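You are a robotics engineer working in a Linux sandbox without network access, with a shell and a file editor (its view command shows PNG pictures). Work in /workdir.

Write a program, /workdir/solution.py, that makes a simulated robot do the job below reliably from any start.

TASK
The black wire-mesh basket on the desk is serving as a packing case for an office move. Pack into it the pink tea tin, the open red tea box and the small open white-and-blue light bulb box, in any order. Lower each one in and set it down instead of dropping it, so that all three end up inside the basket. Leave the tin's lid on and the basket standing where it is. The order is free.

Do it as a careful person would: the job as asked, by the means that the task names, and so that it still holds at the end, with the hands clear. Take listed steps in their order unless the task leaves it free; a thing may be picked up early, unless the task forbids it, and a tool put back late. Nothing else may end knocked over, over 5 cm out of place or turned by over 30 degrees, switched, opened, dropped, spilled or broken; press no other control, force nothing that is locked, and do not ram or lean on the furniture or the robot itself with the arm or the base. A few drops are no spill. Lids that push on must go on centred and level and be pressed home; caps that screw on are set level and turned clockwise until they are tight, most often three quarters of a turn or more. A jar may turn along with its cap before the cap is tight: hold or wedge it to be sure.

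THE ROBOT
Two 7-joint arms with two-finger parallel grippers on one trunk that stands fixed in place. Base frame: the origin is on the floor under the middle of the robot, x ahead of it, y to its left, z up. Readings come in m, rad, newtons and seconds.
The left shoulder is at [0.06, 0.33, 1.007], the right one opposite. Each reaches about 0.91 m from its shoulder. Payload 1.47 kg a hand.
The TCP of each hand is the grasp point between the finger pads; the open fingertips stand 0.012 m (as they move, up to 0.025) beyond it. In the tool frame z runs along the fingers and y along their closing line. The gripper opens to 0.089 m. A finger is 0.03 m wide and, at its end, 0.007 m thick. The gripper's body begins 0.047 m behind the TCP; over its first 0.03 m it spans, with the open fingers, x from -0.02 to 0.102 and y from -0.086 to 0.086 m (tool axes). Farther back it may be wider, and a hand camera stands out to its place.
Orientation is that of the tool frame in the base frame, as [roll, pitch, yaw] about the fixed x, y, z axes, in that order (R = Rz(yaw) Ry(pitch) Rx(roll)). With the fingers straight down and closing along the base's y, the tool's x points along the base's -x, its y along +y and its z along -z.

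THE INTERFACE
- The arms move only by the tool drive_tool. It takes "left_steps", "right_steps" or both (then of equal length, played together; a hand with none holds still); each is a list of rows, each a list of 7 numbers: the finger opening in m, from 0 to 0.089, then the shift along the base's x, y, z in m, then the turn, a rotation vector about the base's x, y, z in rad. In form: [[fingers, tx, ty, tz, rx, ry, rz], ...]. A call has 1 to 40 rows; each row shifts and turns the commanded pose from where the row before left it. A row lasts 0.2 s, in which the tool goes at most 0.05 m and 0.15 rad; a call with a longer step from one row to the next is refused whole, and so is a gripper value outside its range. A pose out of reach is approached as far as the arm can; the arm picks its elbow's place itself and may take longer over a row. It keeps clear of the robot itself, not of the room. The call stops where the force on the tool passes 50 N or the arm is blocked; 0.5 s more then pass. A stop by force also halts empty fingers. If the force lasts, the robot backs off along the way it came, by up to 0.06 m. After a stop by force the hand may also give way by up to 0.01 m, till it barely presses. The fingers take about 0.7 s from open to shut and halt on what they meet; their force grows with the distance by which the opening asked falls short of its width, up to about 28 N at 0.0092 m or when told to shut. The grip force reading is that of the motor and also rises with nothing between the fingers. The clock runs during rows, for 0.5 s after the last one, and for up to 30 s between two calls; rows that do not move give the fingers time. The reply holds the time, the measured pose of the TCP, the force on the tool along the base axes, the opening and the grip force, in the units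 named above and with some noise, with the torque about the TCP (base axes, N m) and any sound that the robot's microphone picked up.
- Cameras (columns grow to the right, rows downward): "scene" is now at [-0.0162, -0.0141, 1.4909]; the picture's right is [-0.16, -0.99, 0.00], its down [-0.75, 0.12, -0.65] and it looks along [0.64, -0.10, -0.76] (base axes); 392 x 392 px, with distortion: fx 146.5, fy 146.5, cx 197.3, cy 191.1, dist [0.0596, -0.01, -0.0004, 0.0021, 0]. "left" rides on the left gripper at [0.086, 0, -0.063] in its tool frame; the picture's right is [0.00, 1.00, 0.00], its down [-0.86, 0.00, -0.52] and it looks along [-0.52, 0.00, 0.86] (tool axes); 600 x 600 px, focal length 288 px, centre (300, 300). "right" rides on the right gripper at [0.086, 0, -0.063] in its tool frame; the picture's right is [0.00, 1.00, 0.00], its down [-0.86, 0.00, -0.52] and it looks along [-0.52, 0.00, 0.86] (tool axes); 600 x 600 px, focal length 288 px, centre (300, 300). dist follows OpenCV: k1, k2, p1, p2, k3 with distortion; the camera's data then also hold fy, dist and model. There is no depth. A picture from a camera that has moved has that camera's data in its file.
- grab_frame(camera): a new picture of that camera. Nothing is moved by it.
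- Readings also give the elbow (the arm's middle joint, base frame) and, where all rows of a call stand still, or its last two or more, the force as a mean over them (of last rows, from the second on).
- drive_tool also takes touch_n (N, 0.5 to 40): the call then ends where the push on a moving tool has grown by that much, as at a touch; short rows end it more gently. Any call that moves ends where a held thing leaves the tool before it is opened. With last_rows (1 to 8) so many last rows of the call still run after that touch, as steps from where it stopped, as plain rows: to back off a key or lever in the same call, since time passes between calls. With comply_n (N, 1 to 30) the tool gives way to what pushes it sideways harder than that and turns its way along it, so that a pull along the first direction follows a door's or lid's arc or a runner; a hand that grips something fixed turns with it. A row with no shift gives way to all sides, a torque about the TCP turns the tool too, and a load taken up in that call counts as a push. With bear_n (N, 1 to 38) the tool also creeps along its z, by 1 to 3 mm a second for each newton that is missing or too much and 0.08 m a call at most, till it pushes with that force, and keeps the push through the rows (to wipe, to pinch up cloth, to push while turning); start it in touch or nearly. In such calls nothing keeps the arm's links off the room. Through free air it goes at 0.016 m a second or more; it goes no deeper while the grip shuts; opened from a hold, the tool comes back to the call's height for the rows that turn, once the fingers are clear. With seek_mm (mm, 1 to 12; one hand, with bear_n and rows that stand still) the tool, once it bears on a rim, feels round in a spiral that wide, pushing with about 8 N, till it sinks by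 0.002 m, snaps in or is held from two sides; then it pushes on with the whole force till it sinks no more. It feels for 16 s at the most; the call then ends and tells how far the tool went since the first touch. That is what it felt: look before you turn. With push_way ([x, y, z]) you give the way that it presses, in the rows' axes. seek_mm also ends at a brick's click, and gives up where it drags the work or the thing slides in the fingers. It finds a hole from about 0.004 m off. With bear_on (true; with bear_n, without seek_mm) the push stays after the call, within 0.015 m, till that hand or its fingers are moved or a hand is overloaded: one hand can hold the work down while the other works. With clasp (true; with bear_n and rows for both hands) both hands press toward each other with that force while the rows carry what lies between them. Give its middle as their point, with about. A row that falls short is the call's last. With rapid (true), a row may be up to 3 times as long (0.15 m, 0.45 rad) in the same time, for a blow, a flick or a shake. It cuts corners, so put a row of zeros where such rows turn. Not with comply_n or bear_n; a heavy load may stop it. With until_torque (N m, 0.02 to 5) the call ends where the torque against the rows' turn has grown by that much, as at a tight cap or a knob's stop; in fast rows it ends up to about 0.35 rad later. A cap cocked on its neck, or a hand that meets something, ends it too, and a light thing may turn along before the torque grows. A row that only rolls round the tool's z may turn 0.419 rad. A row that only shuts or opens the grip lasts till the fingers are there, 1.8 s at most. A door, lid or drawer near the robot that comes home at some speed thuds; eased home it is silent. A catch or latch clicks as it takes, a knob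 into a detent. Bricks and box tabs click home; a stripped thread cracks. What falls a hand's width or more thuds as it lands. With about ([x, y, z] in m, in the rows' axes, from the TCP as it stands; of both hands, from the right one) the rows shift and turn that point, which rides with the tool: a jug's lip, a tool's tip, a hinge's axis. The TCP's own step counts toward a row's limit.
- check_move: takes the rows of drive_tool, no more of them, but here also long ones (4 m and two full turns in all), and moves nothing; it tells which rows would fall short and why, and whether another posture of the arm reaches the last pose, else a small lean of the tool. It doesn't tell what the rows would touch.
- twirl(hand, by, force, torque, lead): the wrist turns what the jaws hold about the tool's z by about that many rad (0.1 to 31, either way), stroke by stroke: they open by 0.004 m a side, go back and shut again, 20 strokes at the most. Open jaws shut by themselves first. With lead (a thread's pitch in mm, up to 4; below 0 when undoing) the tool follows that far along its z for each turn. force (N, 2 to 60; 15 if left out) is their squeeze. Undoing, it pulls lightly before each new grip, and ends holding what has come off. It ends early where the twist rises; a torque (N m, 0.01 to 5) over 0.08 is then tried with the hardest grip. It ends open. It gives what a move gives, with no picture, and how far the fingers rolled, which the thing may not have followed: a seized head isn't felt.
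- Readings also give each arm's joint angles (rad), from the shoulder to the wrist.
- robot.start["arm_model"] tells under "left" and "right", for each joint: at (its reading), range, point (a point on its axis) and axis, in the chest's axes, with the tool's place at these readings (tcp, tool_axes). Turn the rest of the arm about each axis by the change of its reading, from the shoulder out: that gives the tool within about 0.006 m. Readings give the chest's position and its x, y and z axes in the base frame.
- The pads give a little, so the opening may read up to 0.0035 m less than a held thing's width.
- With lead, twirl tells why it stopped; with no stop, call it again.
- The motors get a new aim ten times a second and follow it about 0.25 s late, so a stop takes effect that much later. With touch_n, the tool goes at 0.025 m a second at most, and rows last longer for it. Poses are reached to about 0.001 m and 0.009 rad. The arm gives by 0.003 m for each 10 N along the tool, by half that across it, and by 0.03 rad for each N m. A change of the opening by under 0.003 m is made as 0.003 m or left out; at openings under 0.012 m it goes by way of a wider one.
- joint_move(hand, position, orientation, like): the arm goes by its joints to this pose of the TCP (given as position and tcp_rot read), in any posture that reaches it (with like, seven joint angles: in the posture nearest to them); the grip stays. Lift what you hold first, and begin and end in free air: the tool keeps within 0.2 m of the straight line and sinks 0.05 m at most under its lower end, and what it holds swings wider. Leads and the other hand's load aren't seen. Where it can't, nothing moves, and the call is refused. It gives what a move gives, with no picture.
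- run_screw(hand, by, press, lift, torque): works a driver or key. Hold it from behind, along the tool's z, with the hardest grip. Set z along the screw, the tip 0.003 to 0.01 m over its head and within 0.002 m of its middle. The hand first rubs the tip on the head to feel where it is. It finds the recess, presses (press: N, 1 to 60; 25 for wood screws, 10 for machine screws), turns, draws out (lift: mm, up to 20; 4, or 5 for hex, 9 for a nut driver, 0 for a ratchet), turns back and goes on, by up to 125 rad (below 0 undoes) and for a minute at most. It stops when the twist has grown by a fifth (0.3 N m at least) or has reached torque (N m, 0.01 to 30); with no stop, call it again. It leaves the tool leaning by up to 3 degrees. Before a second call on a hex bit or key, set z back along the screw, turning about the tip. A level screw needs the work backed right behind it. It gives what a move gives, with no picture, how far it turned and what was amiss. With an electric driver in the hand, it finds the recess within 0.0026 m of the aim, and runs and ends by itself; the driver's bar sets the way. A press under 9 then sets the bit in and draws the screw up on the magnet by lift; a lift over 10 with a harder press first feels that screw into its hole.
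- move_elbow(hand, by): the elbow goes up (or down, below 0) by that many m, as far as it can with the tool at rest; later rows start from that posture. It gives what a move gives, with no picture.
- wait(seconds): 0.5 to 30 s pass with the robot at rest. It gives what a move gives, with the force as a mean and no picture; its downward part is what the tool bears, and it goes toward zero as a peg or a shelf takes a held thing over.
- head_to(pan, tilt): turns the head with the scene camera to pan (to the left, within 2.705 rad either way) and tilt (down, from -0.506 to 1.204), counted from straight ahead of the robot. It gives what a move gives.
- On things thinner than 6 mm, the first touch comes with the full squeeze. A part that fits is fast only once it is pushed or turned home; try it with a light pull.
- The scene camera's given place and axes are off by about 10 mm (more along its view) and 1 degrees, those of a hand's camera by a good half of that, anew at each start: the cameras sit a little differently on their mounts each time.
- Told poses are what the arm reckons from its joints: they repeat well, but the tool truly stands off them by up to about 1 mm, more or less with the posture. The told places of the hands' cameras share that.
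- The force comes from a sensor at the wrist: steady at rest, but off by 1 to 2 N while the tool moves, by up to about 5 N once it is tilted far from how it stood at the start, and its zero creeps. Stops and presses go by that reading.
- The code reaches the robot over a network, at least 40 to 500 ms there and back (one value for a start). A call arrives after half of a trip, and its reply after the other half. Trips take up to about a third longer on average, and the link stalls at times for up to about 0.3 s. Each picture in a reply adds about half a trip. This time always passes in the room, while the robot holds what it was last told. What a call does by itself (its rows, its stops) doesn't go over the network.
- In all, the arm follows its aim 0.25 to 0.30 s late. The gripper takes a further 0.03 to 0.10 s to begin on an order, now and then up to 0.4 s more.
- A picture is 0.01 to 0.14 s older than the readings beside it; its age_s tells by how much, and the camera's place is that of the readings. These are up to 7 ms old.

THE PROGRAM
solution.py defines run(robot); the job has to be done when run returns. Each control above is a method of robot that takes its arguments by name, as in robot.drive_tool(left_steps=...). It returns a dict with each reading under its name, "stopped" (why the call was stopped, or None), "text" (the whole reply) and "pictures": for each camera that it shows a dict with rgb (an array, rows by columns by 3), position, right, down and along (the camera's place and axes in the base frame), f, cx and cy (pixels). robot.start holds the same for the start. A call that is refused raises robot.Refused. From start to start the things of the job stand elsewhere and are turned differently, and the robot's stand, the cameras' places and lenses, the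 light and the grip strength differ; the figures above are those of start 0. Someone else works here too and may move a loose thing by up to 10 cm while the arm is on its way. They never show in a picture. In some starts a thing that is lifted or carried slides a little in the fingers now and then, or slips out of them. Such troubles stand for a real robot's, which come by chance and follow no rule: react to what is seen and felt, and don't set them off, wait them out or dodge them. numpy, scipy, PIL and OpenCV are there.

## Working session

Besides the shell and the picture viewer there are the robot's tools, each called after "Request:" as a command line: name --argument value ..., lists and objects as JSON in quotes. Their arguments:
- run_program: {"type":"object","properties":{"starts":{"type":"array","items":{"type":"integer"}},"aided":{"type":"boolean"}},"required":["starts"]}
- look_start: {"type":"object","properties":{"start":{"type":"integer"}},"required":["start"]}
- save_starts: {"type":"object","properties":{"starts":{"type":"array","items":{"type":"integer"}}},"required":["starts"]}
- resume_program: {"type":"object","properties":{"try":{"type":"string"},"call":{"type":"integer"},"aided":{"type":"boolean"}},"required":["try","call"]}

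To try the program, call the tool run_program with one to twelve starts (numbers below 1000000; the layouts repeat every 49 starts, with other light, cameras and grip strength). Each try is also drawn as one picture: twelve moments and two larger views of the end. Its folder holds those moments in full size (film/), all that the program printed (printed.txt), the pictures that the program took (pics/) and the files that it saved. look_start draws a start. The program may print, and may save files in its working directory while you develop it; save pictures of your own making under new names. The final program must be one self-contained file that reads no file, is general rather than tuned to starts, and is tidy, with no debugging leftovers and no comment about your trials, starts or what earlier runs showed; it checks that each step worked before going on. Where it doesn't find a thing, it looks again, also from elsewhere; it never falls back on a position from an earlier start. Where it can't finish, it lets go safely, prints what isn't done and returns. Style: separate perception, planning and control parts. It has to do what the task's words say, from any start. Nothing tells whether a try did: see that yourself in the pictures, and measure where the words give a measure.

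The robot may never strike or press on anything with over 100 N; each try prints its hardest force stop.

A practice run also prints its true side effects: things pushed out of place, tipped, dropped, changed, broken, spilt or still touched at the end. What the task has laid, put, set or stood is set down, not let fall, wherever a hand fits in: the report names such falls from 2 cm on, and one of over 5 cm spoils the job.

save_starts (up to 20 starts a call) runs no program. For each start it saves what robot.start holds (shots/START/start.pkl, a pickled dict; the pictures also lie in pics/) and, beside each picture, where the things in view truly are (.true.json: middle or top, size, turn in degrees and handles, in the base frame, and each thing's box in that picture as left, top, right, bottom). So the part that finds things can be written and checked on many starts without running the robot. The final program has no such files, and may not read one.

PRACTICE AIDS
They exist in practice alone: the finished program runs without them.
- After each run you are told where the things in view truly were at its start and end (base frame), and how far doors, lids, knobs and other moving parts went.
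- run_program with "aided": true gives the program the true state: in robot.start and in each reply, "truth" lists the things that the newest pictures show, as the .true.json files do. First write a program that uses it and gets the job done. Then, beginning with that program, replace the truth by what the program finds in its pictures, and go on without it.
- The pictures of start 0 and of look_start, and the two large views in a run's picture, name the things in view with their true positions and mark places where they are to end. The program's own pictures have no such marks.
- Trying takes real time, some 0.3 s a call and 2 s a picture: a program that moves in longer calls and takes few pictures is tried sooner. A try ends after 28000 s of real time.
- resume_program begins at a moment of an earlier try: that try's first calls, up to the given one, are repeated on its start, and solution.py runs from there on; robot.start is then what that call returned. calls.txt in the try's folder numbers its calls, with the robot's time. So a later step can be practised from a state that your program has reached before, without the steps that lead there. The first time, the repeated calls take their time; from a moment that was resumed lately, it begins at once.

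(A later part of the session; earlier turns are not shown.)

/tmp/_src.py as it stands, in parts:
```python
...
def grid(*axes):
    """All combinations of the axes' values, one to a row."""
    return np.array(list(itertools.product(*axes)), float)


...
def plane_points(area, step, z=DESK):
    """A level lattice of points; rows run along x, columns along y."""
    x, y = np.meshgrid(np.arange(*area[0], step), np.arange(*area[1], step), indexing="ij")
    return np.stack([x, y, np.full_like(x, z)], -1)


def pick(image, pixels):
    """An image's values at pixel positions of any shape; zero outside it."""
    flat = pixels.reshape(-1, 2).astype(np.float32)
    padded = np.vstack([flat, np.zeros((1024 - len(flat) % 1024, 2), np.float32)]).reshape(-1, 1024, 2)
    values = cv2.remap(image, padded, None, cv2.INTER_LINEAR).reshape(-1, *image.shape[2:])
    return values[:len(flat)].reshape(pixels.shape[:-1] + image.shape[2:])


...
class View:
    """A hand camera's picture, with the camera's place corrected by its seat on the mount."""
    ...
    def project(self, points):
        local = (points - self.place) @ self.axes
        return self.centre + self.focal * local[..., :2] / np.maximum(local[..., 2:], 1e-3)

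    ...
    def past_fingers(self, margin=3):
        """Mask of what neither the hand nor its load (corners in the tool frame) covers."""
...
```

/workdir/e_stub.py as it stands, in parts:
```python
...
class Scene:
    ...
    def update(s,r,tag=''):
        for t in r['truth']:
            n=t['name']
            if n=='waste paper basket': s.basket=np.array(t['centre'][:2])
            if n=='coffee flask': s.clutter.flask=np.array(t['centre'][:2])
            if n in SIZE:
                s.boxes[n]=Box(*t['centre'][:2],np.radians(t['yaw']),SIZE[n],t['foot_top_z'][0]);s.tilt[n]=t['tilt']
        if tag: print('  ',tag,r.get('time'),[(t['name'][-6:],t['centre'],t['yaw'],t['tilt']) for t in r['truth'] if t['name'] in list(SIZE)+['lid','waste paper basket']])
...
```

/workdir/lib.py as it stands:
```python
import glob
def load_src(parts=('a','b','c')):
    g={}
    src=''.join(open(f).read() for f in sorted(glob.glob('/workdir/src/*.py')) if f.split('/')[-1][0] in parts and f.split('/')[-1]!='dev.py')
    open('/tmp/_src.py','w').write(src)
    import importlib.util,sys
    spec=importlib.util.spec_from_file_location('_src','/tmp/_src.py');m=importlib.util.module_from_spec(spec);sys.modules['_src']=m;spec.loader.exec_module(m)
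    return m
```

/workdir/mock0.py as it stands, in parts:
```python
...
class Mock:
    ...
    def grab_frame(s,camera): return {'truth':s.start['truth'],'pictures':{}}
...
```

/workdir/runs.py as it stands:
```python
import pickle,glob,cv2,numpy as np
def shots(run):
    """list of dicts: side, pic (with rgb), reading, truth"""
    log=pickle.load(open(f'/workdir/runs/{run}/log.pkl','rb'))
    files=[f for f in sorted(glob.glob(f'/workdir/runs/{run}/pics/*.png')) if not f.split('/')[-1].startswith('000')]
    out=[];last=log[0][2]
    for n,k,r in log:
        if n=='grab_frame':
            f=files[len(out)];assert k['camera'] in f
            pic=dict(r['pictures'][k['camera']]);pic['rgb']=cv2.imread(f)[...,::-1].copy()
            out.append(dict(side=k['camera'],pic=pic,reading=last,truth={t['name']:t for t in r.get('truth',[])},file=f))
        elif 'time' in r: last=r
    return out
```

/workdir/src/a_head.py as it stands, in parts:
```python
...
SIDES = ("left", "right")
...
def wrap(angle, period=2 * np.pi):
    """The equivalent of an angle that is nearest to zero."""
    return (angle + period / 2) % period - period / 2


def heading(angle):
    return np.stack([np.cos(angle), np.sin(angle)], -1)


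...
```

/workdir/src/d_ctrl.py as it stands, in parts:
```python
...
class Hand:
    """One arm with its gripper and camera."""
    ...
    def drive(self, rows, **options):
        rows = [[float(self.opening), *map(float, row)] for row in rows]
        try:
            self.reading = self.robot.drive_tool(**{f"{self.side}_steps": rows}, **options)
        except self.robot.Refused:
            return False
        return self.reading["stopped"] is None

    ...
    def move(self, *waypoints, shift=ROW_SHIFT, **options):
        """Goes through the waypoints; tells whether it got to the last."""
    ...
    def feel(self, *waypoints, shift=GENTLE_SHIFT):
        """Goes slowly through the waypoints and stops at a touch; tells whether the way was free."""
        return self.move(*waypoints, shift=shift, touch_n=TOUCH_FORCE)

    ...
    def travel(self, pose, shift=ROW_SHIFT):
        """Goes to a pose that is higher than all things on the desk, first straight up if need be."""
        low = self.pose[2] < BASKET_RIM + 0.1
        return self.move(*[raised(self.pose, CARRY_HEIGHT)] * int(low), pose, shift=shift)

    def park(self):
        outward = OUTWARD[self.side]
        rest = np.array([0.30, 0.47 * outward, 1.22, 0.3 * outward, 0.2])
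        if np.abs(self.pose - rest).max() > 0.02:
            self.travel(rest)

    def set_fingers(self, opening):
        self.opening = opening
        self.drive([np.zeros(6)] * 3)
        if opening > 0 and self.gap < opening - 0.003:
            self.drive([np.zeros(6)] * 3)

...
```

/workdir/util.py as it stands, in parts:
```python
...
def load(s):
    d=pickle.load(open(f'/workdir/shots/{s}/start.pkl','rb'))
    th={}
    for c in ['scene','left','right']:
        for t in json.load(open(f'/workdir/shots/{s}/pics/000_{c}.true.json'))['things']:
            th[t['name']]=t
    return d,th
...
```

View /tmp/m.png

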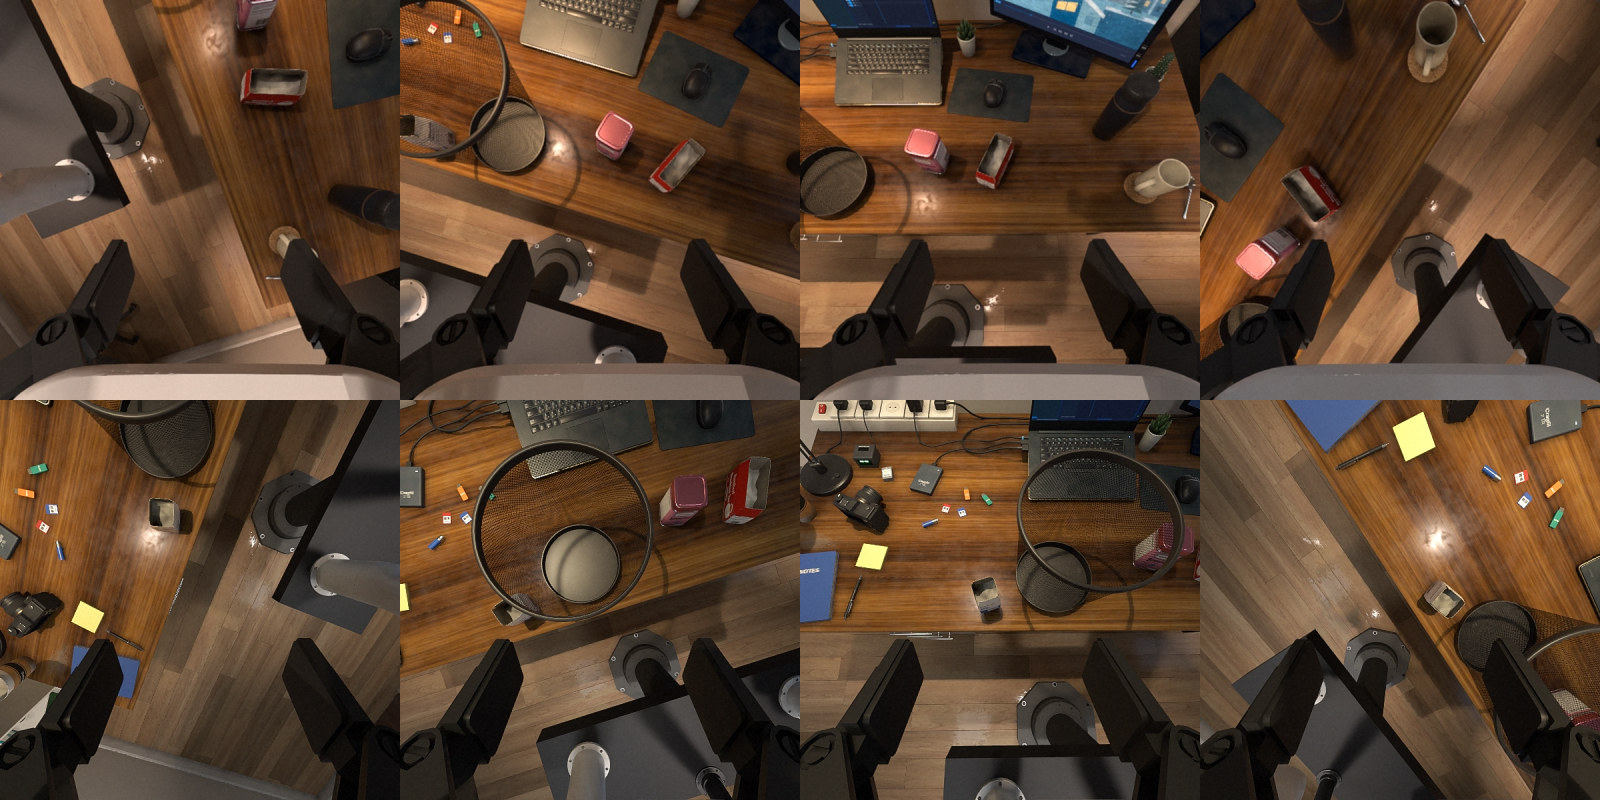

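```bash
cd /workdir && cat > tcol.py <<'E'
import glob,pickle,sys,numpy as np
from runs import shots
from lib import load_src
M=load_src()
np.set_printoptions(precision=2,suppress=True,linewidth=200)
RUNS=[r.split('/')[-1] for r in sorted(glob.glob('/workdir/runs/00[67]_*')+glob.glob('/workdir/runs/013_*')) if 'start22' not in r]
for r in RUNS:
    S=shots(r)[:8];T={}
    for s in S:T.update(s['truth'])
    out=r.ljust(12)
    for side in M.SIDES:
        W=[];B=[]
        for s in S:
            if s['side']!=side: continue
            v=M.View(s['pic']);p=M.plane_points(((0.45,0.8),(-0.6,0.6)),0.005).reshape(-1,3);px=v.project(p);ok=M.pick(v.past_fingers(),px)>0
            tn=np.dstack(v.tones);t=M.pick(tn,px)[ok];W.append(np.median(t,0))
            for n in (M.BULB,):
                c=np.array(T[n]['centre']);q=c+M.grid(*[np.linspace(-0.02,0.02,5)]*2,(0.05,));px=v.project(q);ok=M.pick(v.past_fingers(),px)>0
                if ok.all():B.append(np.median(M.pick(tn,px),0))
        W=np.array(W);out+=f" {side[0]} wood {np.median(W,0)} sd {W.std(0)[1:]} bulb {np.median(B,0) if B else '[  -    -    - ]'}"
    print(out)
E
python3 tcol.py
```

```text
006_start1   l wood [4.1  0.41 0.54] sd [0.01 0.04] bulb [4.3  0.12 0.24] r wood [4.09 0.32 0.49] sd [0.01 0.01] bulb [  -    -    - ]
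006_start10  l wood [4.28 0.39 0.51] sd [0.   0.02] bulb [4.42 0.12 0.25] r wood [4.01 0.32 0.46] sd [0.01 0.02] bulb [3.77 0.12 0.28]
006_start2   l wood [4.22 0.35 0.51] sd [0.01 0.03] bulb [4.49 0.06 0.2 ] r wood [4.12 0.35 0.42] sd [0.01 0.02] bulb [3.94 0.14 0.23]
006_start26  l wood [4.42 0.37 0.58] sd [0.01 0.04] bulb [4.43 0.07 0.25] r wood [3.95 0.3  0.44] sd [0.01 0.03] bulb [3.66 0.09 0.25]
006_start3   l wood [4.14 0.4  0.55] sd [0.01 0.05] bulb [4.76 0.09 0.24] r wood [4.11 0.31 0.41] sd [0.02 0.04] bulb [  -    -    - ]
006_start4   l wood [4.38 0.41 0.59] sd [0.01 0.03] bulb [4.69 0.11 0.25] r wood [3.79 0.35 0.44] sd [0.02 0.05] bulb [4.14 0.1  0.26]
007_start11  l wood [4.34 0.37 0.57] sd [0.01 0.03] bulb [4.84 0.07 0.24] r wood [4.22 0.35 0.48] sd [0.02 0.03] bulb [3.97 0.15 0.28]
007_start12  l wood [4.19 0.36 0.56] sd [0.01 0.04] bulb [3.93 0.08 0.23] r wood [4.18 0.32 0.43] sd [0.02 0.03] bulb [3.94 0.12 0.27]
007_start13  l wood [4.3  0.38 0.53] sd [0.01 0.04] bulb [4.82 0.09 0.21] r wood [4.1  0.34 0.47] sd [0.01 0.03] bulb [3.8  0.1  0.24]
007_start14  l wood [4.68 0.38 0.57] sd [0.01 0.03] bulb [4.96 0.07 0.2 ] r wood [3.93 0.31 0.42] sd [0.02 0.04] bulb [3.48 0.11 0.23]
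007_start15  l wood [4.19 0.4  0.57] sd [0.01 0.03] bulb [3.81 0.15 0.3 ] r wood [3.91 0.35 0.47] sd [0.01 0.02] bulb [3.72 0.16 0.33]
007_start35  l wood [4.19 0.37 0.54] sd [0.01 0.04] bulb [4.62 0.06 0.22] r wood [3.77 0.31 0.47] sd [0.02 0.03] bulb [3.14 0.06 0.27]
007_start39  l wood [4.27 0.37 0.56] sd [0.01 0.02] bulb [4.58 0.08 0.24] r wood [3.95 0.3  0.38] sd [0.01 0.03] bulb [3.74 0.12 0.3 ]
007_start5   l wood [4.26 0.39 0.54] sd [0.02 0.05] bulb [4.84 0.09 0.23] r wood [4.05 0.3  0.44] sd [0.02 0.02] bulb [  -    -    - ]
007_start6   l wood [4.18 0.42 0.54] sd [0.   0.02] bulb [4.63 0.12 0.26] r wood [4.09 0.32 0.47] sd [0.01 0.01] bulb [  -    -    - ]
007_start7   l wood [4.25 0.37 0.53] sd [0.01 0.05] bulb [4.78 0.08 0.24] r wood [4.03 0.35 0.48] sd [0.02 0.03] bulb [  -    -    - ]
007_start8   l wood [4.34 0.38 0.57] sd [0.01 0.04] bulb [4.7  0.07 0.24] r wood [3.88 0.36 0.51] sd [0.01 0.02] bulb [3.66 0.15 0.33]
007_start9   l wood [4.14 0.37 0.54] sd [0.02 0.06] bulb [4.56 0.07 0.22] r wood [4.07 0.31 0.43] sd [0.01 0.02] bulb [  -    -    - ]
013_start0   l wood [4.31 0.39 0.57] sd [0.02 0.05] bulb [4.83 0.08 0.24] r wood [4.05 0.29 0.41] sd [0.01 0.02] bulb [4.25 0.05 0.21]
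013_start10  l wood [4.28 0.39 0.51] sd [0.   0.02] bulb [4.46 0.12 0.26] r wood [4.05 0.32 0.46] sd [0.01 0.02] bulb [3.97 0.1  0.26]
013_start12  l wood [4.19 0.36 0.56] sd [0.01 0.04] bulb [3.89 0.08 0.23] r wood [4.08 0.32 0.43] sd [0.02 0.03] bulb [3.91 0.13 0.26]
013_start16  l wood [4.21 0.37 0.52] sd [0.01 0.04] bulb [4.88 0.08 0.22] r wood [4.1  0.34 0.52] sd [0.01 0.01] bulb [  -    -    - ]
013_start17  l wood [4.19 0.38 0.57] sd [0.01 0.03] bulb [4.33 0.1  0.25] r wood [4.34 0.31 0.45] sd [0.01 0.02] bulb [4.36 0.07 0.22]
013_start18  l wood [4.33 0.38 0.56] sd [0.01 0.05] bulb [4.72 0.08 0.24] r wood [3.81 0.37 0.46] sd [0.01 0.03] bulb [4.51 0.12 0.18]
013_start19  l wood [4.19 0.36 0.48] sd [0.01 0.03] bulb [4.73 0.07 0.21] r wood [4.13 0.33 0.48] sd [0.01 0.01] bulb [  -    -    - ]
013_start20  l wood [4.3  0.37 0.55] sd [0.01 0.05] bulb [4.66 0.07 0.22] r wood [4.04 0.33 0.5 ] sd [0.02 0.02] bulb [  -    -    - ]
013_start21  l wood [4.35 0.37 0.48] sd [0.01 0.04] bulb [4.12 0.11 0.21] r wood [4.   0.32 0.42] sd [0.01 0.01] bulb [4.61 0.09 0.21]
013_start23  l wood [4.21 0.38 0.48] sd [0.01 0.02] bulb [4.71 0.11 0.25] r wood [4.09 0.45 0.55] sd [0.01 0.02] bulb [  -    -    - ]
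013_start6   l wood [4.19 0.41 0.53] sd [0.   0.02] bulb [4.67 0.13 0.26] r wood [4.09 0.32 0.46] sd [0.01 0.01] bulb [  -    -    - ]
```

```bash
cd /workdir && cat runs/013_start10/dev.txt | head -40; python3 - <<'E'
import pickle
for run in ('013_start10','007_start12'):
    L=pickle.load(open(f'runs/{run}/log.pkl','rb'))
    for i,(n,k,r) in enumerate(L):
        if 'pop' in r.get('text',''):
            for j in (i-1,i,i+1):
                print(run,j,L[j][0],{a:(len(b) if isinstance(b,list) else b) for a,b in L[j][1].items()});print('   ',L[j][2].get('text','')[:1500].replace('\n',' | '))
E
```

```text
  29.4 #18   cand tea tin 0.75 [[1.148,Box(0.691,-0.201,45,h0.116,b0.750)],[0.456,Box(0.700,-0.217,126,h0.082,b0.750)],[0.444,Box(0.704,-0.180,50,h0.082,b0.750)],[0.431,Box(0.675,-0.215,39,h0.116,b0.750)]]
  29.4 #18 seek [tea tin,[[0.34,0.86],[-0.85,0.85]],0.88] -> True Box(0.691,-0.201,45,h0.116,b0.750) err[2. 2.] tilt0 z0.806
  29.4 #18   cand tea box 0.75 [[1.134,Box(0.519,-0.194,88,h0.078,b0.750)],[0.76,Box(0.519,-0.207,88,h0.078,b0.750)],[0.719,Box(0.525,-0.195,88,h0.066,b0.750)],[0.645,Box(0.520,-0.165,89,h0.078,b0.750)]]
  29.4 #18 seek [tea box,[[0.34,0.86],[-0.85,0.85]],0.88] -> True Box(0.519,-0.194,88,h0.078,b0.750) err[ 2. -1.] tilt0 z0.789
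  29.4 #18   cand light bulb box 0.75 [[1.059,Box(0.477,0.233,78,h0.118,b0.750)],[0.702,Box(0.781,0.745,62,h0.062,b0.750)],[0.693,Box(0.509,0.839,6,h0.062,b0.750)],[0.59,Box(0.759,0.722,65,h0.118,b0.750)]]
  29.4 #18 seek [light bulb box,[[0.34,0.86],[-0.85,0.85]],0.88] -> True Box(0.477,0.233,78,h0.118,b0.750) err[ 0. -1.] tilt0 z0.809
  29.4 #18 survey [0.88] -> None [0.688 0.163]
  29.4 #18 next_move [] -> [tea tin,right[ 0.698 -0.209  0.842 -0.79   0.   ] d0.024 a0.010 room0.080 cost0.2,False] 
  55.7 #22 refit [tea tin] -> True Box(0.689,-0.202,45,h0.116,b0.750) err[0. 1.] tilt0 z0.806
  60.7 #24 refit [tea tin] -> True Box(0.688,-0.201,44,h0.116,b0.750) err[-1.  2.] tilt0 z0.806
  64.3 #26 refit [tea tin] -> True Box(0.687,-0.201,46,h0.116,b0.750) err[-2.  2.] tilt0 z0.806
  67.9 #28 STOP stopped in row 6 (right hand): the held thing left the tool; the commanded pose is now the measured one
  67.9 #28 heard: pop
  71.7 #30 SETBACK the tea tin slipped out of the fingers [ 0.695 -0.209  1.19 ]
  77.7 #36 follow_basket [] -> False [0.688 0.163]
  77.7 #36   cand tea tin 0.75 [[1.038,Box(0.626,-0.269,46,h0.082,b0.750)],[0.575,Box(0.613,-0.284,47,h0.082,b0.750)],[0.52,Box(0.638,-0.266,46,h0.116,b0.750)],[0.417,Box(0.608,-0.103,-4,h0.116,b0.750)]]
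  77.7 #36   cand tea tin 0.755 []
  77.7 #36 seek [tea tin,[[0.445,0.86],[-0.459,0.041]],0.7] -> True Box(0.626,-0.269,46,h0.082,b0.750) err[-1.  2.] tilt90 z0.787
  77.7 #36 refit [tea box] -> True Box(0.517,-0.194,88,h0.078,b0.750) err[ 0. -1.] tilt0 z0.789
  77.7 #36 next_move [] -> [light bulb box,left[0.479 0.243 0.844 1.368 0.   ] d0.024 a0.010 room0.013 cost0.7,True] 
  88.7 #40 refit [light bulb box] -> True Box(0.476,0.233,77,h0.118,b0.750) err[-1. -1.] tilt0 z0.809
  93.8 #42 refit [light bulb box] -> True Box(0.476,0.233,77,h0.118,b0.750) err[-1. -1.] tilt0 z0.809
  97.6 #44 refit [light bulb box] -> True Box(0.476,0.233,76,h0.118,b0.750) err[-1. -1.] tilt0 z0.809
 102.5 #46 take [left@[0.44  0.256 1.19 ] gap0.0597,light bulb box,left[0.479 0.243 0.844 1.348 0.   ] d0.024 a0.010 room0.013 cost0.7] -> None 
 104.8 #48 follow_basket [] -> False [0.688 0.163]
 120.7 #51 lower [left@[0.686 0.136 0.867] gap0.0597,light bulb box,left[0.686 0.137 0.849 1.495 0.   ] d0.024 a0.010 room0.022 cost0.3,True] -> left[0.686 0.136 0.867 1.495 0.   ] d0.0059999999999999845 a0.010 room0.022 cost0.3 
 126.8 #57 refit [light bulb box] -> True Box(0.686,0.132,86,h0.118,b0.755) err[ 0. -2.] tilt0 z0.813
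 126.8 #57 next_move [] -> [tea tin,right[ 0.633 -0.262  0.808  0.804  0.   ] d0.024 a0.010 room0.027 cost0.0,False] 
 138.5 #61 refit [tea tin] -> True Box(0.627,-0.269,47,h0.082,b0.750) err[0. 2.] tilt90 z0.787
 142.4 #63 refit [tea tin] -> True Box(0.626,-0.270,46,h0.082,b0.750) err[-1.  1.] tilt90 z0.787
 146.0 #65 refit [tea tin] -> True Box(0.631,-0.270,46,h0.082,b0.750) err[4. 1.] tilt90 z0.787
 151.1 #67 take [right@[ 0.634 -0.262  1.188] gap0.0737,tea tin,right[ 0.633 -0.263  0.808  0.804  0.   ] d0.024 a0.010 room0.027 cost0.0] -> None 
 172.7 #71 lower [right@[0.472 0.046 0.816] gap0.0737,tea tin,right[0.472 0.046 0.808 2.459 0.   ] d0.024 a0.010 room0.031 cost0.0,True] -> right[0.472 0.046 0.816 2.459 0.   ] d0.015599999999999926 a0.010 room0.031 cost0.0 
 179.5 #77 refit [tea tin] -> True Box(0.479,0.040,141,h0.082,b0.750) err[-2.  1.] tilt90 z0.787
 179.5 #77 next_move [] -> [tea tin,left[ 0.486  0.034  0.808 -0.672  0.   ] d0.024 a0.010 room0.024 cost0.0,True] 
 192.0 #81 refit [tea tin] -> True Box(0.483,0.038,140,h0.082,b0.750) err[ 2. -1.] tilt90 z0.787
 196.1 #83 refit [tea tin] -> True Box(0.483,0.035,141,h0.082,b0.750) err[ 2. -4.] tilt90 z0.787
 199.6 #85 refit [tea tin] -> True Box(0.483,0.032,141,h0.082,b0.750) err[ 2. -7.] tilt90 z0.787
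 202.8 #87 STOP stopped in row 5 (left hand): the held thing left the tool; the commanded pose is now the measured one
 207.0 #89 SETBACK the tea tin slipped out of the fingers [0.49  0.029 1.19 ]
013_start10 27 drive_tool {'right_steps': 3}
    time: 66.1 | left_position: [0.3005, 0.4706, 1.2197] | left_tcp_rot: [-3.14, -0.201, 0.295] | left_wrist_force: [0.0, -0.2, -0.1] | left_mean force: [0.06, -0.36, -0.16] | left_wrist_torque: [0.02, 0.0, 0.02] | left_finger_gap: 0.0888 | left_gripper_force: 0.0 | left_joint angles: [-0.475, -0.689, -0.051, 1.943, 0.01, 1.691, -0.218] | left_elbow: [-0.0709, 0.266, 1.2659] | right_position: [0.6948, -0.2084, 0.8425] | right_tcp_rot: [-3.135, 0.0, -0.794] | right_wrist_force: [0.0, -0.2, 0.6] | right_mean force: [-0.01, -0.16, 0.38] | right_wrist_torque: [0.04, -0.01, 0.01] | right_finger_gap: 0.0813 | right_gripper_force: 27.9 | right_joint angles: [0.141, 0.723, 0.066, 1.37, -0.045, 1.044, 1.007] | right_elbow: [0.2902, -0.2942, 1.1919] | right joints allow a turn about the tool's z of: [2.269, -4.363] | chest position: [-0.0, 0.0002, 1.0071] | chest axes: [[1.0, 0.0, 0.0], [0.0, 1.0, 0.0], [0.0, 0.0, 1.0]] | head pan, tilt: [-0.033, 0.799]
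013_start10 28 drive_tool {'right_steps': 12}
    time: 67.9 | left_position: [0.3006, 0.4705, 1.2197] | left_tcp_rot: [-3.14, -0.201, 0.295] | left_wrist_force: [0.1, -0.5, -0.1] | left_wrist_torque: [0.08, 0.02, 0.03] | left_finger_gap: 0.0888 | left_gripper_force: 0.1 | left_joint angles: [-0.475, -0.689, -0.051, 1.943, 0.01, 1.691, -0.218] | left_elbow: [-0.0709, 0.266, 1.2659] | right_position: [0.6947, -0.2085, 0.9769] | right_tcp_rot: [3.137, 0.004, -0.799] | right_wrist_force: [0.0, -0.2, -0.2] | right_wrist_torque: [0.02, 0.0, 0.0] | right_finger_gap: 0.0 | right_gripper_force: 22.2 | right_joint angles: [0.154, 0.66, 0.059, 1.084, -0.037, 1.405, 1.005] | right_elbow: [0.2781, -0.293, 1.206] | right joints allow a turn about the tool's z of: [2.269, -4.363] | chest position: [-0.0, 0.0002, 1.0071] | chest axes: [[1.0, 0.0, 0.0], [0.0, 1.0, 0.0], [0.0, 0.0, 1.0]] | head pan, tilt: [-0.033, 0.799] | heard: pop | stopped in row 6 (right hand): the held thing left the tool; the commanded pose is now the measured one
013_start10 29 drive_tool {'right_steps': 3}
    time: 69.7 | left_position: [0.3005, 0.4706, 1.2197] | left_tcp_rot: [-3.14, -0.201, 0.295] | left_wrist_force: [0.0, -0.4, 0.0] | left_mean force: [0.11, -0.39, 0.0] | left_wrist_torque: [0.05, 0.0, 0.02] | left_finger_gap: 0.0888 | left_gripper_force: 0.1 | left_joint angles: [-0.475, -0.689, -0.051, 1.943, 0.01, 1.691, -0.218] | left_elbow: [-0.0709, 0.266, 1.2659] | right_position: [0.6949, -0.2086, 0.9764] | right_tcp_rot: [3.137, 0.004, -0.799] | right_wrist_force: [0.2, -0.3, 0.3] | right_mean force: [0.11, -0.31, 0.23] | right_wrist_torque: [0.06, 0.04, 0.0] | right_finger_gap: 0.0888 | right_gripper_force: 0.0 | right_joint angles: [0.154, 0.66, 0.059, 1.086, -0.037, 1.403, 1.005] | right_elbow: [0.2781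, -0.293, 1.206] | right joints allow a turn about the tool's z of: [2.269, -4.363] | chest position: [-0.0, 0.0002, 1.0071] | chest axes: [[1.0, 0.0, 0.0], [0.0, 1.0, 0.0], [0.0, 0.0, 1.0]] | head pan, tilt: [-0.033, 0.799]
007_start12 28 grab_frame {'camera': 'right'}
    taken
007_start12 29 drive_tool {'right_steps': 10}
    time: 40.5 | left_position: [0.3006, 0.4701, 1.2195] | left_tcp_rot: [-3.14, -0.195, 0.298] | left_wrist_force: [-0.1, 0.0, -0.6] | left_wrist_torque: [0.0, -0.02, -0.01] | left_finger_gap: 0.0888 | left_gripper_force: 0.0 | left_joint angles: [-0.461, -0.686, -0.056, 1.941, 0.003, 1.695, -0.208] | left_elbow: [-0.071, 0.2678, 1.2671] | right_position: [0.6796, -0.3237, 1.052] | right_tcp_rot: [3.135, 0.002, 1.78] | right_wrist_force: [0.0, -0.3, -0.2] | right_wrist_torque: [0.02, -0.02, 0.0] | right_finger_gap: 0.0 | right_gripper_force: 22.9 | right_joint angles: [0.258, 0.578, -0.417, 1.045, 0.223, 1.552, -1.88] | right_elbow: [0.2591, -0.299, 1.226] | right joints allow a turn about the tool's z of: [5.236, -1.222] | chest position: [0.0001, 0.0, 1.0067] | chest axes: [[1.0, 0.0, 0.0], [0.0, 1.0, 0.0], [0.0, 0.0, 1.0]] | head pan, tilt: [-0.11, 0.717] | heard: pop, thud, thud | stopped in row 7 (right hand): the held thing left the tool; the commanded pose is now the measured one
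007_start12 30 drive_tool {'right_steps': 3}
    time: 42.3 | left_position: [0.3006, 0.4701, 1.2195] | left_tcp_rot: [-3.14, -0.195, 0.298] | left_wrist_force: [-0.3, 0.1, -0.1] | left_mean force: [-0.09, -0.05, -0.32] | left_wrist_torque: [0.0, -0.03, -0.01] | left_finger_gap: 0.0888 | left_gripper_force: 0.0 | left_joint angles: [-0.461, -0.686, -0.056, 1.939, 0.003, 1.695, -0.208] | left_elbow: [-0.071, 0.2678, 1.2671] | right_position: [0.6795, -0.3234, 1.0522] | right_tcp_rot: [3.135, 0.002, 1.778] | right_wrist_force: [0.0, -0.3, 0.0] | right_mean force: [-0.05, -0.22, 0.06] | right_wrist_torque: [0.04, -0.01, 0.0] | right_finger_gap: 0.0888 | right_gripper_force: 0.1 | right_joint angles: [0.258, 0.576, -0.417, 1.045, 0.223, 1.553, -1.878] | right_elbow: [0.2591, -0.299, 1.226] | right joints allow a turn about the tool's z of: [5.236, -1.222] | chest position: [0.0001, 0.0, 1.0067] | chest axes: [[1.0, 0.0, 0.0], [0.0, 1.0, 0.0], [0.0, 0.0, 1.0]] | head pan, tilt: [-0.11, 0.717]
```

```bash
cd /workdir && cat exp5.py; echo ------; tail -50 solution.py; cat runs/013_start10/printed.txt | tail -30
```

```text
def run(robot):
    H={s:Hand(robot,s) for s in SIDES};H['left'].park();h=H['right'];f=open('dev.txt','w',buffering=1)
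    def tin():
        T={t['name']:t for t in robot.grab_frame(camera='right')['truth']};return T['tea tin']
    t=[t for t in robot.start['truth'] if t['name']=='tea tin'][0]
    def pose(t,z):
        yaw=wrap(np.radians(t['yaw']),np.pi/2);return np.r_[np.array(t['centre'][:2])+0.01*heading(yaw),z,yaw,0]
    h.travel(pose(t,1.19));h.move(pose(t,0.9))
    for short in (0.0095,0.005,0.004,0.003,0.0025,0.002,0.0015,0.001):
        t=tin();h.feel(pose(t,0.842));h.set_fingers(0.082-short);h.drive([np.zeros(6)]*3)
        out=f"short {short} gap {h.gap} F {h.read('gripper_force')}"
        h.move(pose(t,0.865),shift=0.035);h.drive([np.zeros(6)]*3);w=h.read('wrist_force')[2];out+=f" w {w} rel {tin()['centre'][2]-h.position[2]:.4f}"
        for k in range(2): h.drive([[0,0,0.04,0,0,0],[0]*6,[0,0,-0.04,0,0,0],[0]*6])
        t2=tin();out+=f" after shake {t2['centre'][2]-h.position[2]:.4f} tilt {t2['tilt']} F {h.read('gripper_force')}"
        h.feel(pose(t,0.83),shift=0.0025);fs=[]
        for k in range(3):
            h.drive([[0,0,-0.001,0,0,0]]*3+[[0]*6]*2);fs.append((round(h.position[2],4),h.read('wrist_force')[2]))
        print(out,'press',fs,file=f)
        h.set_fingers(0.089);h.move(pose(t,0.9),shift=0.02)
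------
        return self.move(*[raised(self.pose, CARRY_HEIGHT)] * int(low), pose, shift=shift)

    def park(self):
        outward = OUTWARD[self.side]
        rest = np.array([0.30, 0.47 * outward, 1.22, 0.3 * outward, 0.2])
        if np.abs(self.pose - rest).max() > 0.02:
            self.travel(rest)

    def set_fingers(self, opening):
        self.opening = opening
        self.drive([np.zeros(6)] * 3)
        if opening > 0 and self.gap < opening - 0.003:
            self.drive([np.zeros(6)] * 3)

    def look(self, load=None):
        view = View(self.robot.grab_frame(camera=self.side)["pictures"][self.side], self.gap, load)
        if self.mount is not None:
            view.seat(self.mount)
        return view

    def look_from(self, poses):
        """A view from each of the poses; the first such tour also calibrates the camera."""
        self.opening = FULL_OPENING
        views = []
        for pose in poses:
            self.travel(pose)
            views.append(self.look())
        if self.mount is None:
            self.mount = calibrate(views)
        return views

def run(robot):
    H={s:Hand(robot,s) for s in SIDES};H['left'].park();h=H['right'];f=open('dev.txt','w',buffering=1)
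    def tin():
        T={t['name']:t for t in robot.grab_frame(camera='right')['truth']};return T['tea tin']
    t=[t for t in robot.start['truth'] if t['name']=='tea tin'][0]
    def pose(t,z):
        yaw=wrap(np.radians(t['yaw']),np.pi/2);return np.r_[np.array(t['centre'][:2])+0.01*heading(yaw),z,yaw,0]
    h.travel(pose(t,1.19));h.move(pose(t,0.9))
    for short in (0.0095,0.005,0.004,0.003,0.0025,0.002,0.0015,0.001):
        t=tin();h.feel(pose(t,0.842));h.set_fingers(0.082-short);h.drive([np.zeros(6)]*3)
        out=f"short {short} gap {h.gap} F {h.read('gripper_force')}"
        h.move(pose(t,0.865),shift=0.035);h.drive([np.zeros(6)]*3);w=h.read('wrist_force')[2];out+=f" w {w} rel {tin()['centre'][2]-h.position[2]:.4f}"
        for k in range(2): h.drive([[0,0,0.04,0,0,0],[0]*6,[0,0,-0.04,0,0,0],[0]*6])
        t2=tin();out+=f" after shake {t2['centre'][2]-h.position[2]:.4f} tilt {t2['tilt']} F {h.read('gripper_force')}"
        h.feel(pose(t,0.83),shift=0.0025);fs=[]
        for k in range(3):
            h.drive([[0,0,-0.001,0,0,0]]*3+[[0]*6]*2);fs.append((round(h.position[2],4),h.read('wrist_force')[2]))
        print(out,'press',fs,file=f)
        h.set_fingers(0.089);h.move(pose(t,0.9),shift=0.02)
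Looking again: the tea tin slipped out of the fingers.
Looking again: the tea tin slipped out of the fingers.
Looking again: the tea tin slipped out of the fingers.
Looking again: the tea tin is not where it was.
```

```bash
cd /workdir && cat > exp6.py <<'E'

def run(robot):
    H={s:Hand(robot,s) for s in SIDES};H['left'].park();h=H['right'];f=open('dev.txt','w',buffering=1)
    def tin():
        T={t['name']:t for t in robot.grab_frame(camera='right')['truth']};return T['tea tin'],T.get('lid')
    t=[t for t in robot.start['truth'] if t['name']=='tea tin'][0];home=np.array(t['centre'][:2])
    def pose(t,z,xy=None):
        yaw=wrap(np.radians(t['yaw']),np.pi/2);return np.r_[(np.array(t['centre'][:2]) if xy is None else xy)+0.01*heading(yaw),z,yaw,0]
    h.travel(pose(t,1.19));h.move(pose(t,0.9))
    for fall in (0.06,0.10,0.15,0.2,0.27,0.35):
        t,l=tin()
        if t['tilt']>10: break
        h.move(pose(t,0.9));h.feel(pose(t,0.842));h.set_fingers(0.082-0.004)
        h.move(pose(t,0.842+fall,home),shift=0.035);h.drive([np.zeros(6)]*3)
        h.set_fingers(0.089);heard=[l for l in h.reading['text'].split('\n') if 'heard' in l]
        h.move(pose(t,1.15,home));heard+=[l for l in h.reading['text'].split('\n') if 'heard' in l]
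        t,l=tin();print(fall,heard,t['centre'],t['tilt'],l and (l['centre'],l['tilt']),file=f)
E
cat src/a_head.py src/b*.py src/c_plan.py src/d_ctrl.py exp6.py > solution.py
```

```text
(no output)
```

Request:
run_program --starts '[6,16,10]' --aided true

```text
start 6: the program ran to its end; ended at 42 s after 22 calls; force stops 0; side effects: tea tin was dropped, not set down; picture: runs/015_start6/film.png
truly, at the start (base frame, m): tea tin middle [0.491, -0.24, 0.806], turned -41.0 degrees; waste paper basket middle [0.643, 0.191, 0.895], turned 86.0 degrees; tea box middle [0.61, -0.061, 0.789], turned 24.0 degrees; light bulb box middle [0.484, 0.41, 0.809], turned -25.0 degrees
truly, at the end (base frame, m): tea tin middle [0.581, -0.327, 0.789], turned -42.0 degrees; waste paper basket middle [0.643, 0.191, 0.895], turned 86.0 degrees; tea box middle [0.61, -0.061, 0.789], turned 24.0 degrees; light bulb box middle [0.484, 0.41, 0.809], turned -25.0 degrees; lid middle [0.618, -0.361, 0.791], turned -42.0 degrees
truly, parts that move: main mouse button slides from 0 (shut) to 1 (open) mm: -0 at the start, -0 to -0 on the way, -0 at the end

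start 16: the program ran to its end; ended at 29 s after 13 calls; force stops 0; side effects: tea tin was dropped, not set down; picture: runs/015_start16/film.png
truly, at the start (base frame, m): tea tin middle [0.632, -0.155, 0.806], turned 92.0 degrees; waste paper basket middle [0.558, 0.254, 0.895], turned -86.0 degrees; tea box middle [0.524, -0.26, 0.789], turned -104.0 degrees; light bulb box middle [0.58, 0.52, 0.809], turned 28.0 degrees
truly, at the end (base frame, m): tea tin middle [0.732, -0.236, 0.789], turned 175.0 degrees; waste paper basket middle [0.558, 0.254, 0.895], turned -86.0 degrees; tea box middle [0.524, -0.26, 0.789], turned -104.0 degrees; light bulb box middle [0.58, 0.52, 0.809], turned 28.0 degrees; lid middle [0.783, -0.24, 0.791], turned 175.0 degrees
truly, parts that move: main mouse button slides from 0 (shut) to 1 (open) mm: -0 at the start, -0 to -0 on the way, -0 at the end; menu mouse button slides from 0 (shut) to 1 (open) mm: -0 at the start, -0 to -0 on the way, -0 at the end; touchpad slides from 0 (shut) to 1 (open) mm: -0 at the start, -0 to -0 on the way, -0 at the end; second shift key slides from 0 (shut) to 1 (open) mm: -0 at the start, -0 to -0 on the way, -0 at the end; slash key slides from 0 (shut) to 1 (open) mm: -0 at the start, -0 to -0 on the way, -0 at the end; enter key slides from 0 (shut) to 1 (open) mm: -0 at the start, -0 to -0 on the way, -0 at the end; backslash key slides from 0 (shut) to 1 (open) mm: -0 at the start, -0 to -0 on the way, -0 at the end; space bar slides from 0 (shut) to 1 (open) mm: -0 at the start, -0 to -0 on the way, -0 at the end

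start 10: the program ran to its end; ended at 26 s after 13 calls; force stops 0; side effects: tea tin was dropped, not set down; picture: runs/015_start10/film.png
truly, at the start (base frame, m): tea tin middle [0.689, -0.203, 0.806], turned -45.0 degrees; waste paper basket middle [0.688, 0.162, 0.895], turned 1.0 degrees; tea box middle [0.517, -0.193, 0.789], turned 88.0 degrees; light bulb box middle [0.477, 0.234, 0.809], turned 77.0 degrees
truly, at the end (base frame, m): tea tin middle [0.779, -0.268, 0.791], turned -29.0 degrees; waste paper basket middle [0.688, 0.162, 0.895], turned 1.0 degrees; tea box middle [0.517, -0.193, 0.789], turned 88.0 degrees; light bulb box middle [0.477, 0.234, 0.809], turned 77.0 degrees; lid middle [0.823, -0.293, 0.794], turned -29.0 degrees; mouse battery cover middle [0.868, -0.302, 0.778], turned -102.0 degrees; computer mouse middle [0.891, -0.307, 0.764], turned -102.0 degrees; main mouse button middle [0.923, -0.3, 0.778], slid to -0.0 (shut 0.0, open 0.001); scroll wheel middle [0.923, -0.314, 0.778], turned to -0.0 degrees (shut 0.0, open 360.0)
truly, parts that move: main mouse button slides from 0 (shut) to 1 (open) mm: -0 at the start, -0 to -0 on the way, -0 at the end; menu mouse button slides from 0 (shut) to 1 (open) mm: -0 at the start, -0 to -0 on the way, -0 at the end; second shift key slides from 0 (shut) to 1 (open) mm: -0 at the start, -0 to -0 on the way, -0 at the end; enter key slides from 0 (shut) to 1 (open) mm: -0 at the start, -0 to -0 on the way, -0 at the end; second alt key slides from 0 (shut) to 1 (open) mm: -0 at the start, -0 to -0 on the way, -0 at the end; slash key slides from 0 (shut) to 1 (open) mm: -0 at the start, -0 to -0 on the way, -0 at the end; touchpad slides from 0 (shut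) to 1 (open) mm: -0 at the start, -0 to -0 on the way, -0 at the end; backslash key slides from 0 (shut) to 1 (open) mm: -0 at the start, -0 to -0 on the way, -0 at the end
```

```bash
cd /workdir && tail -n 20 runs/015_*/dev.txt
```

```text
==> runs/015_start10/dev.txt <==
0.06 [] [0.779, -0.268, 0.791] 86 ([0.823, -0.293, 0.794], 86)

==> runs/015_start16/dev.txt <==
0.06 [] [0.732, -0.236, 0.789] 88 ([0.783, -0.24, 0.791], 88)

==> runs/015_start6/dev.txt <==
0.06 [] [0.493, -0.241, 0.806] 0 ([0.493, -0.241, 0.857], 0)
0.1 ['heard: thud'] [0.581, -0.327, 0.789] 88 ([0.618, -0.361, 0.791], 88)
```

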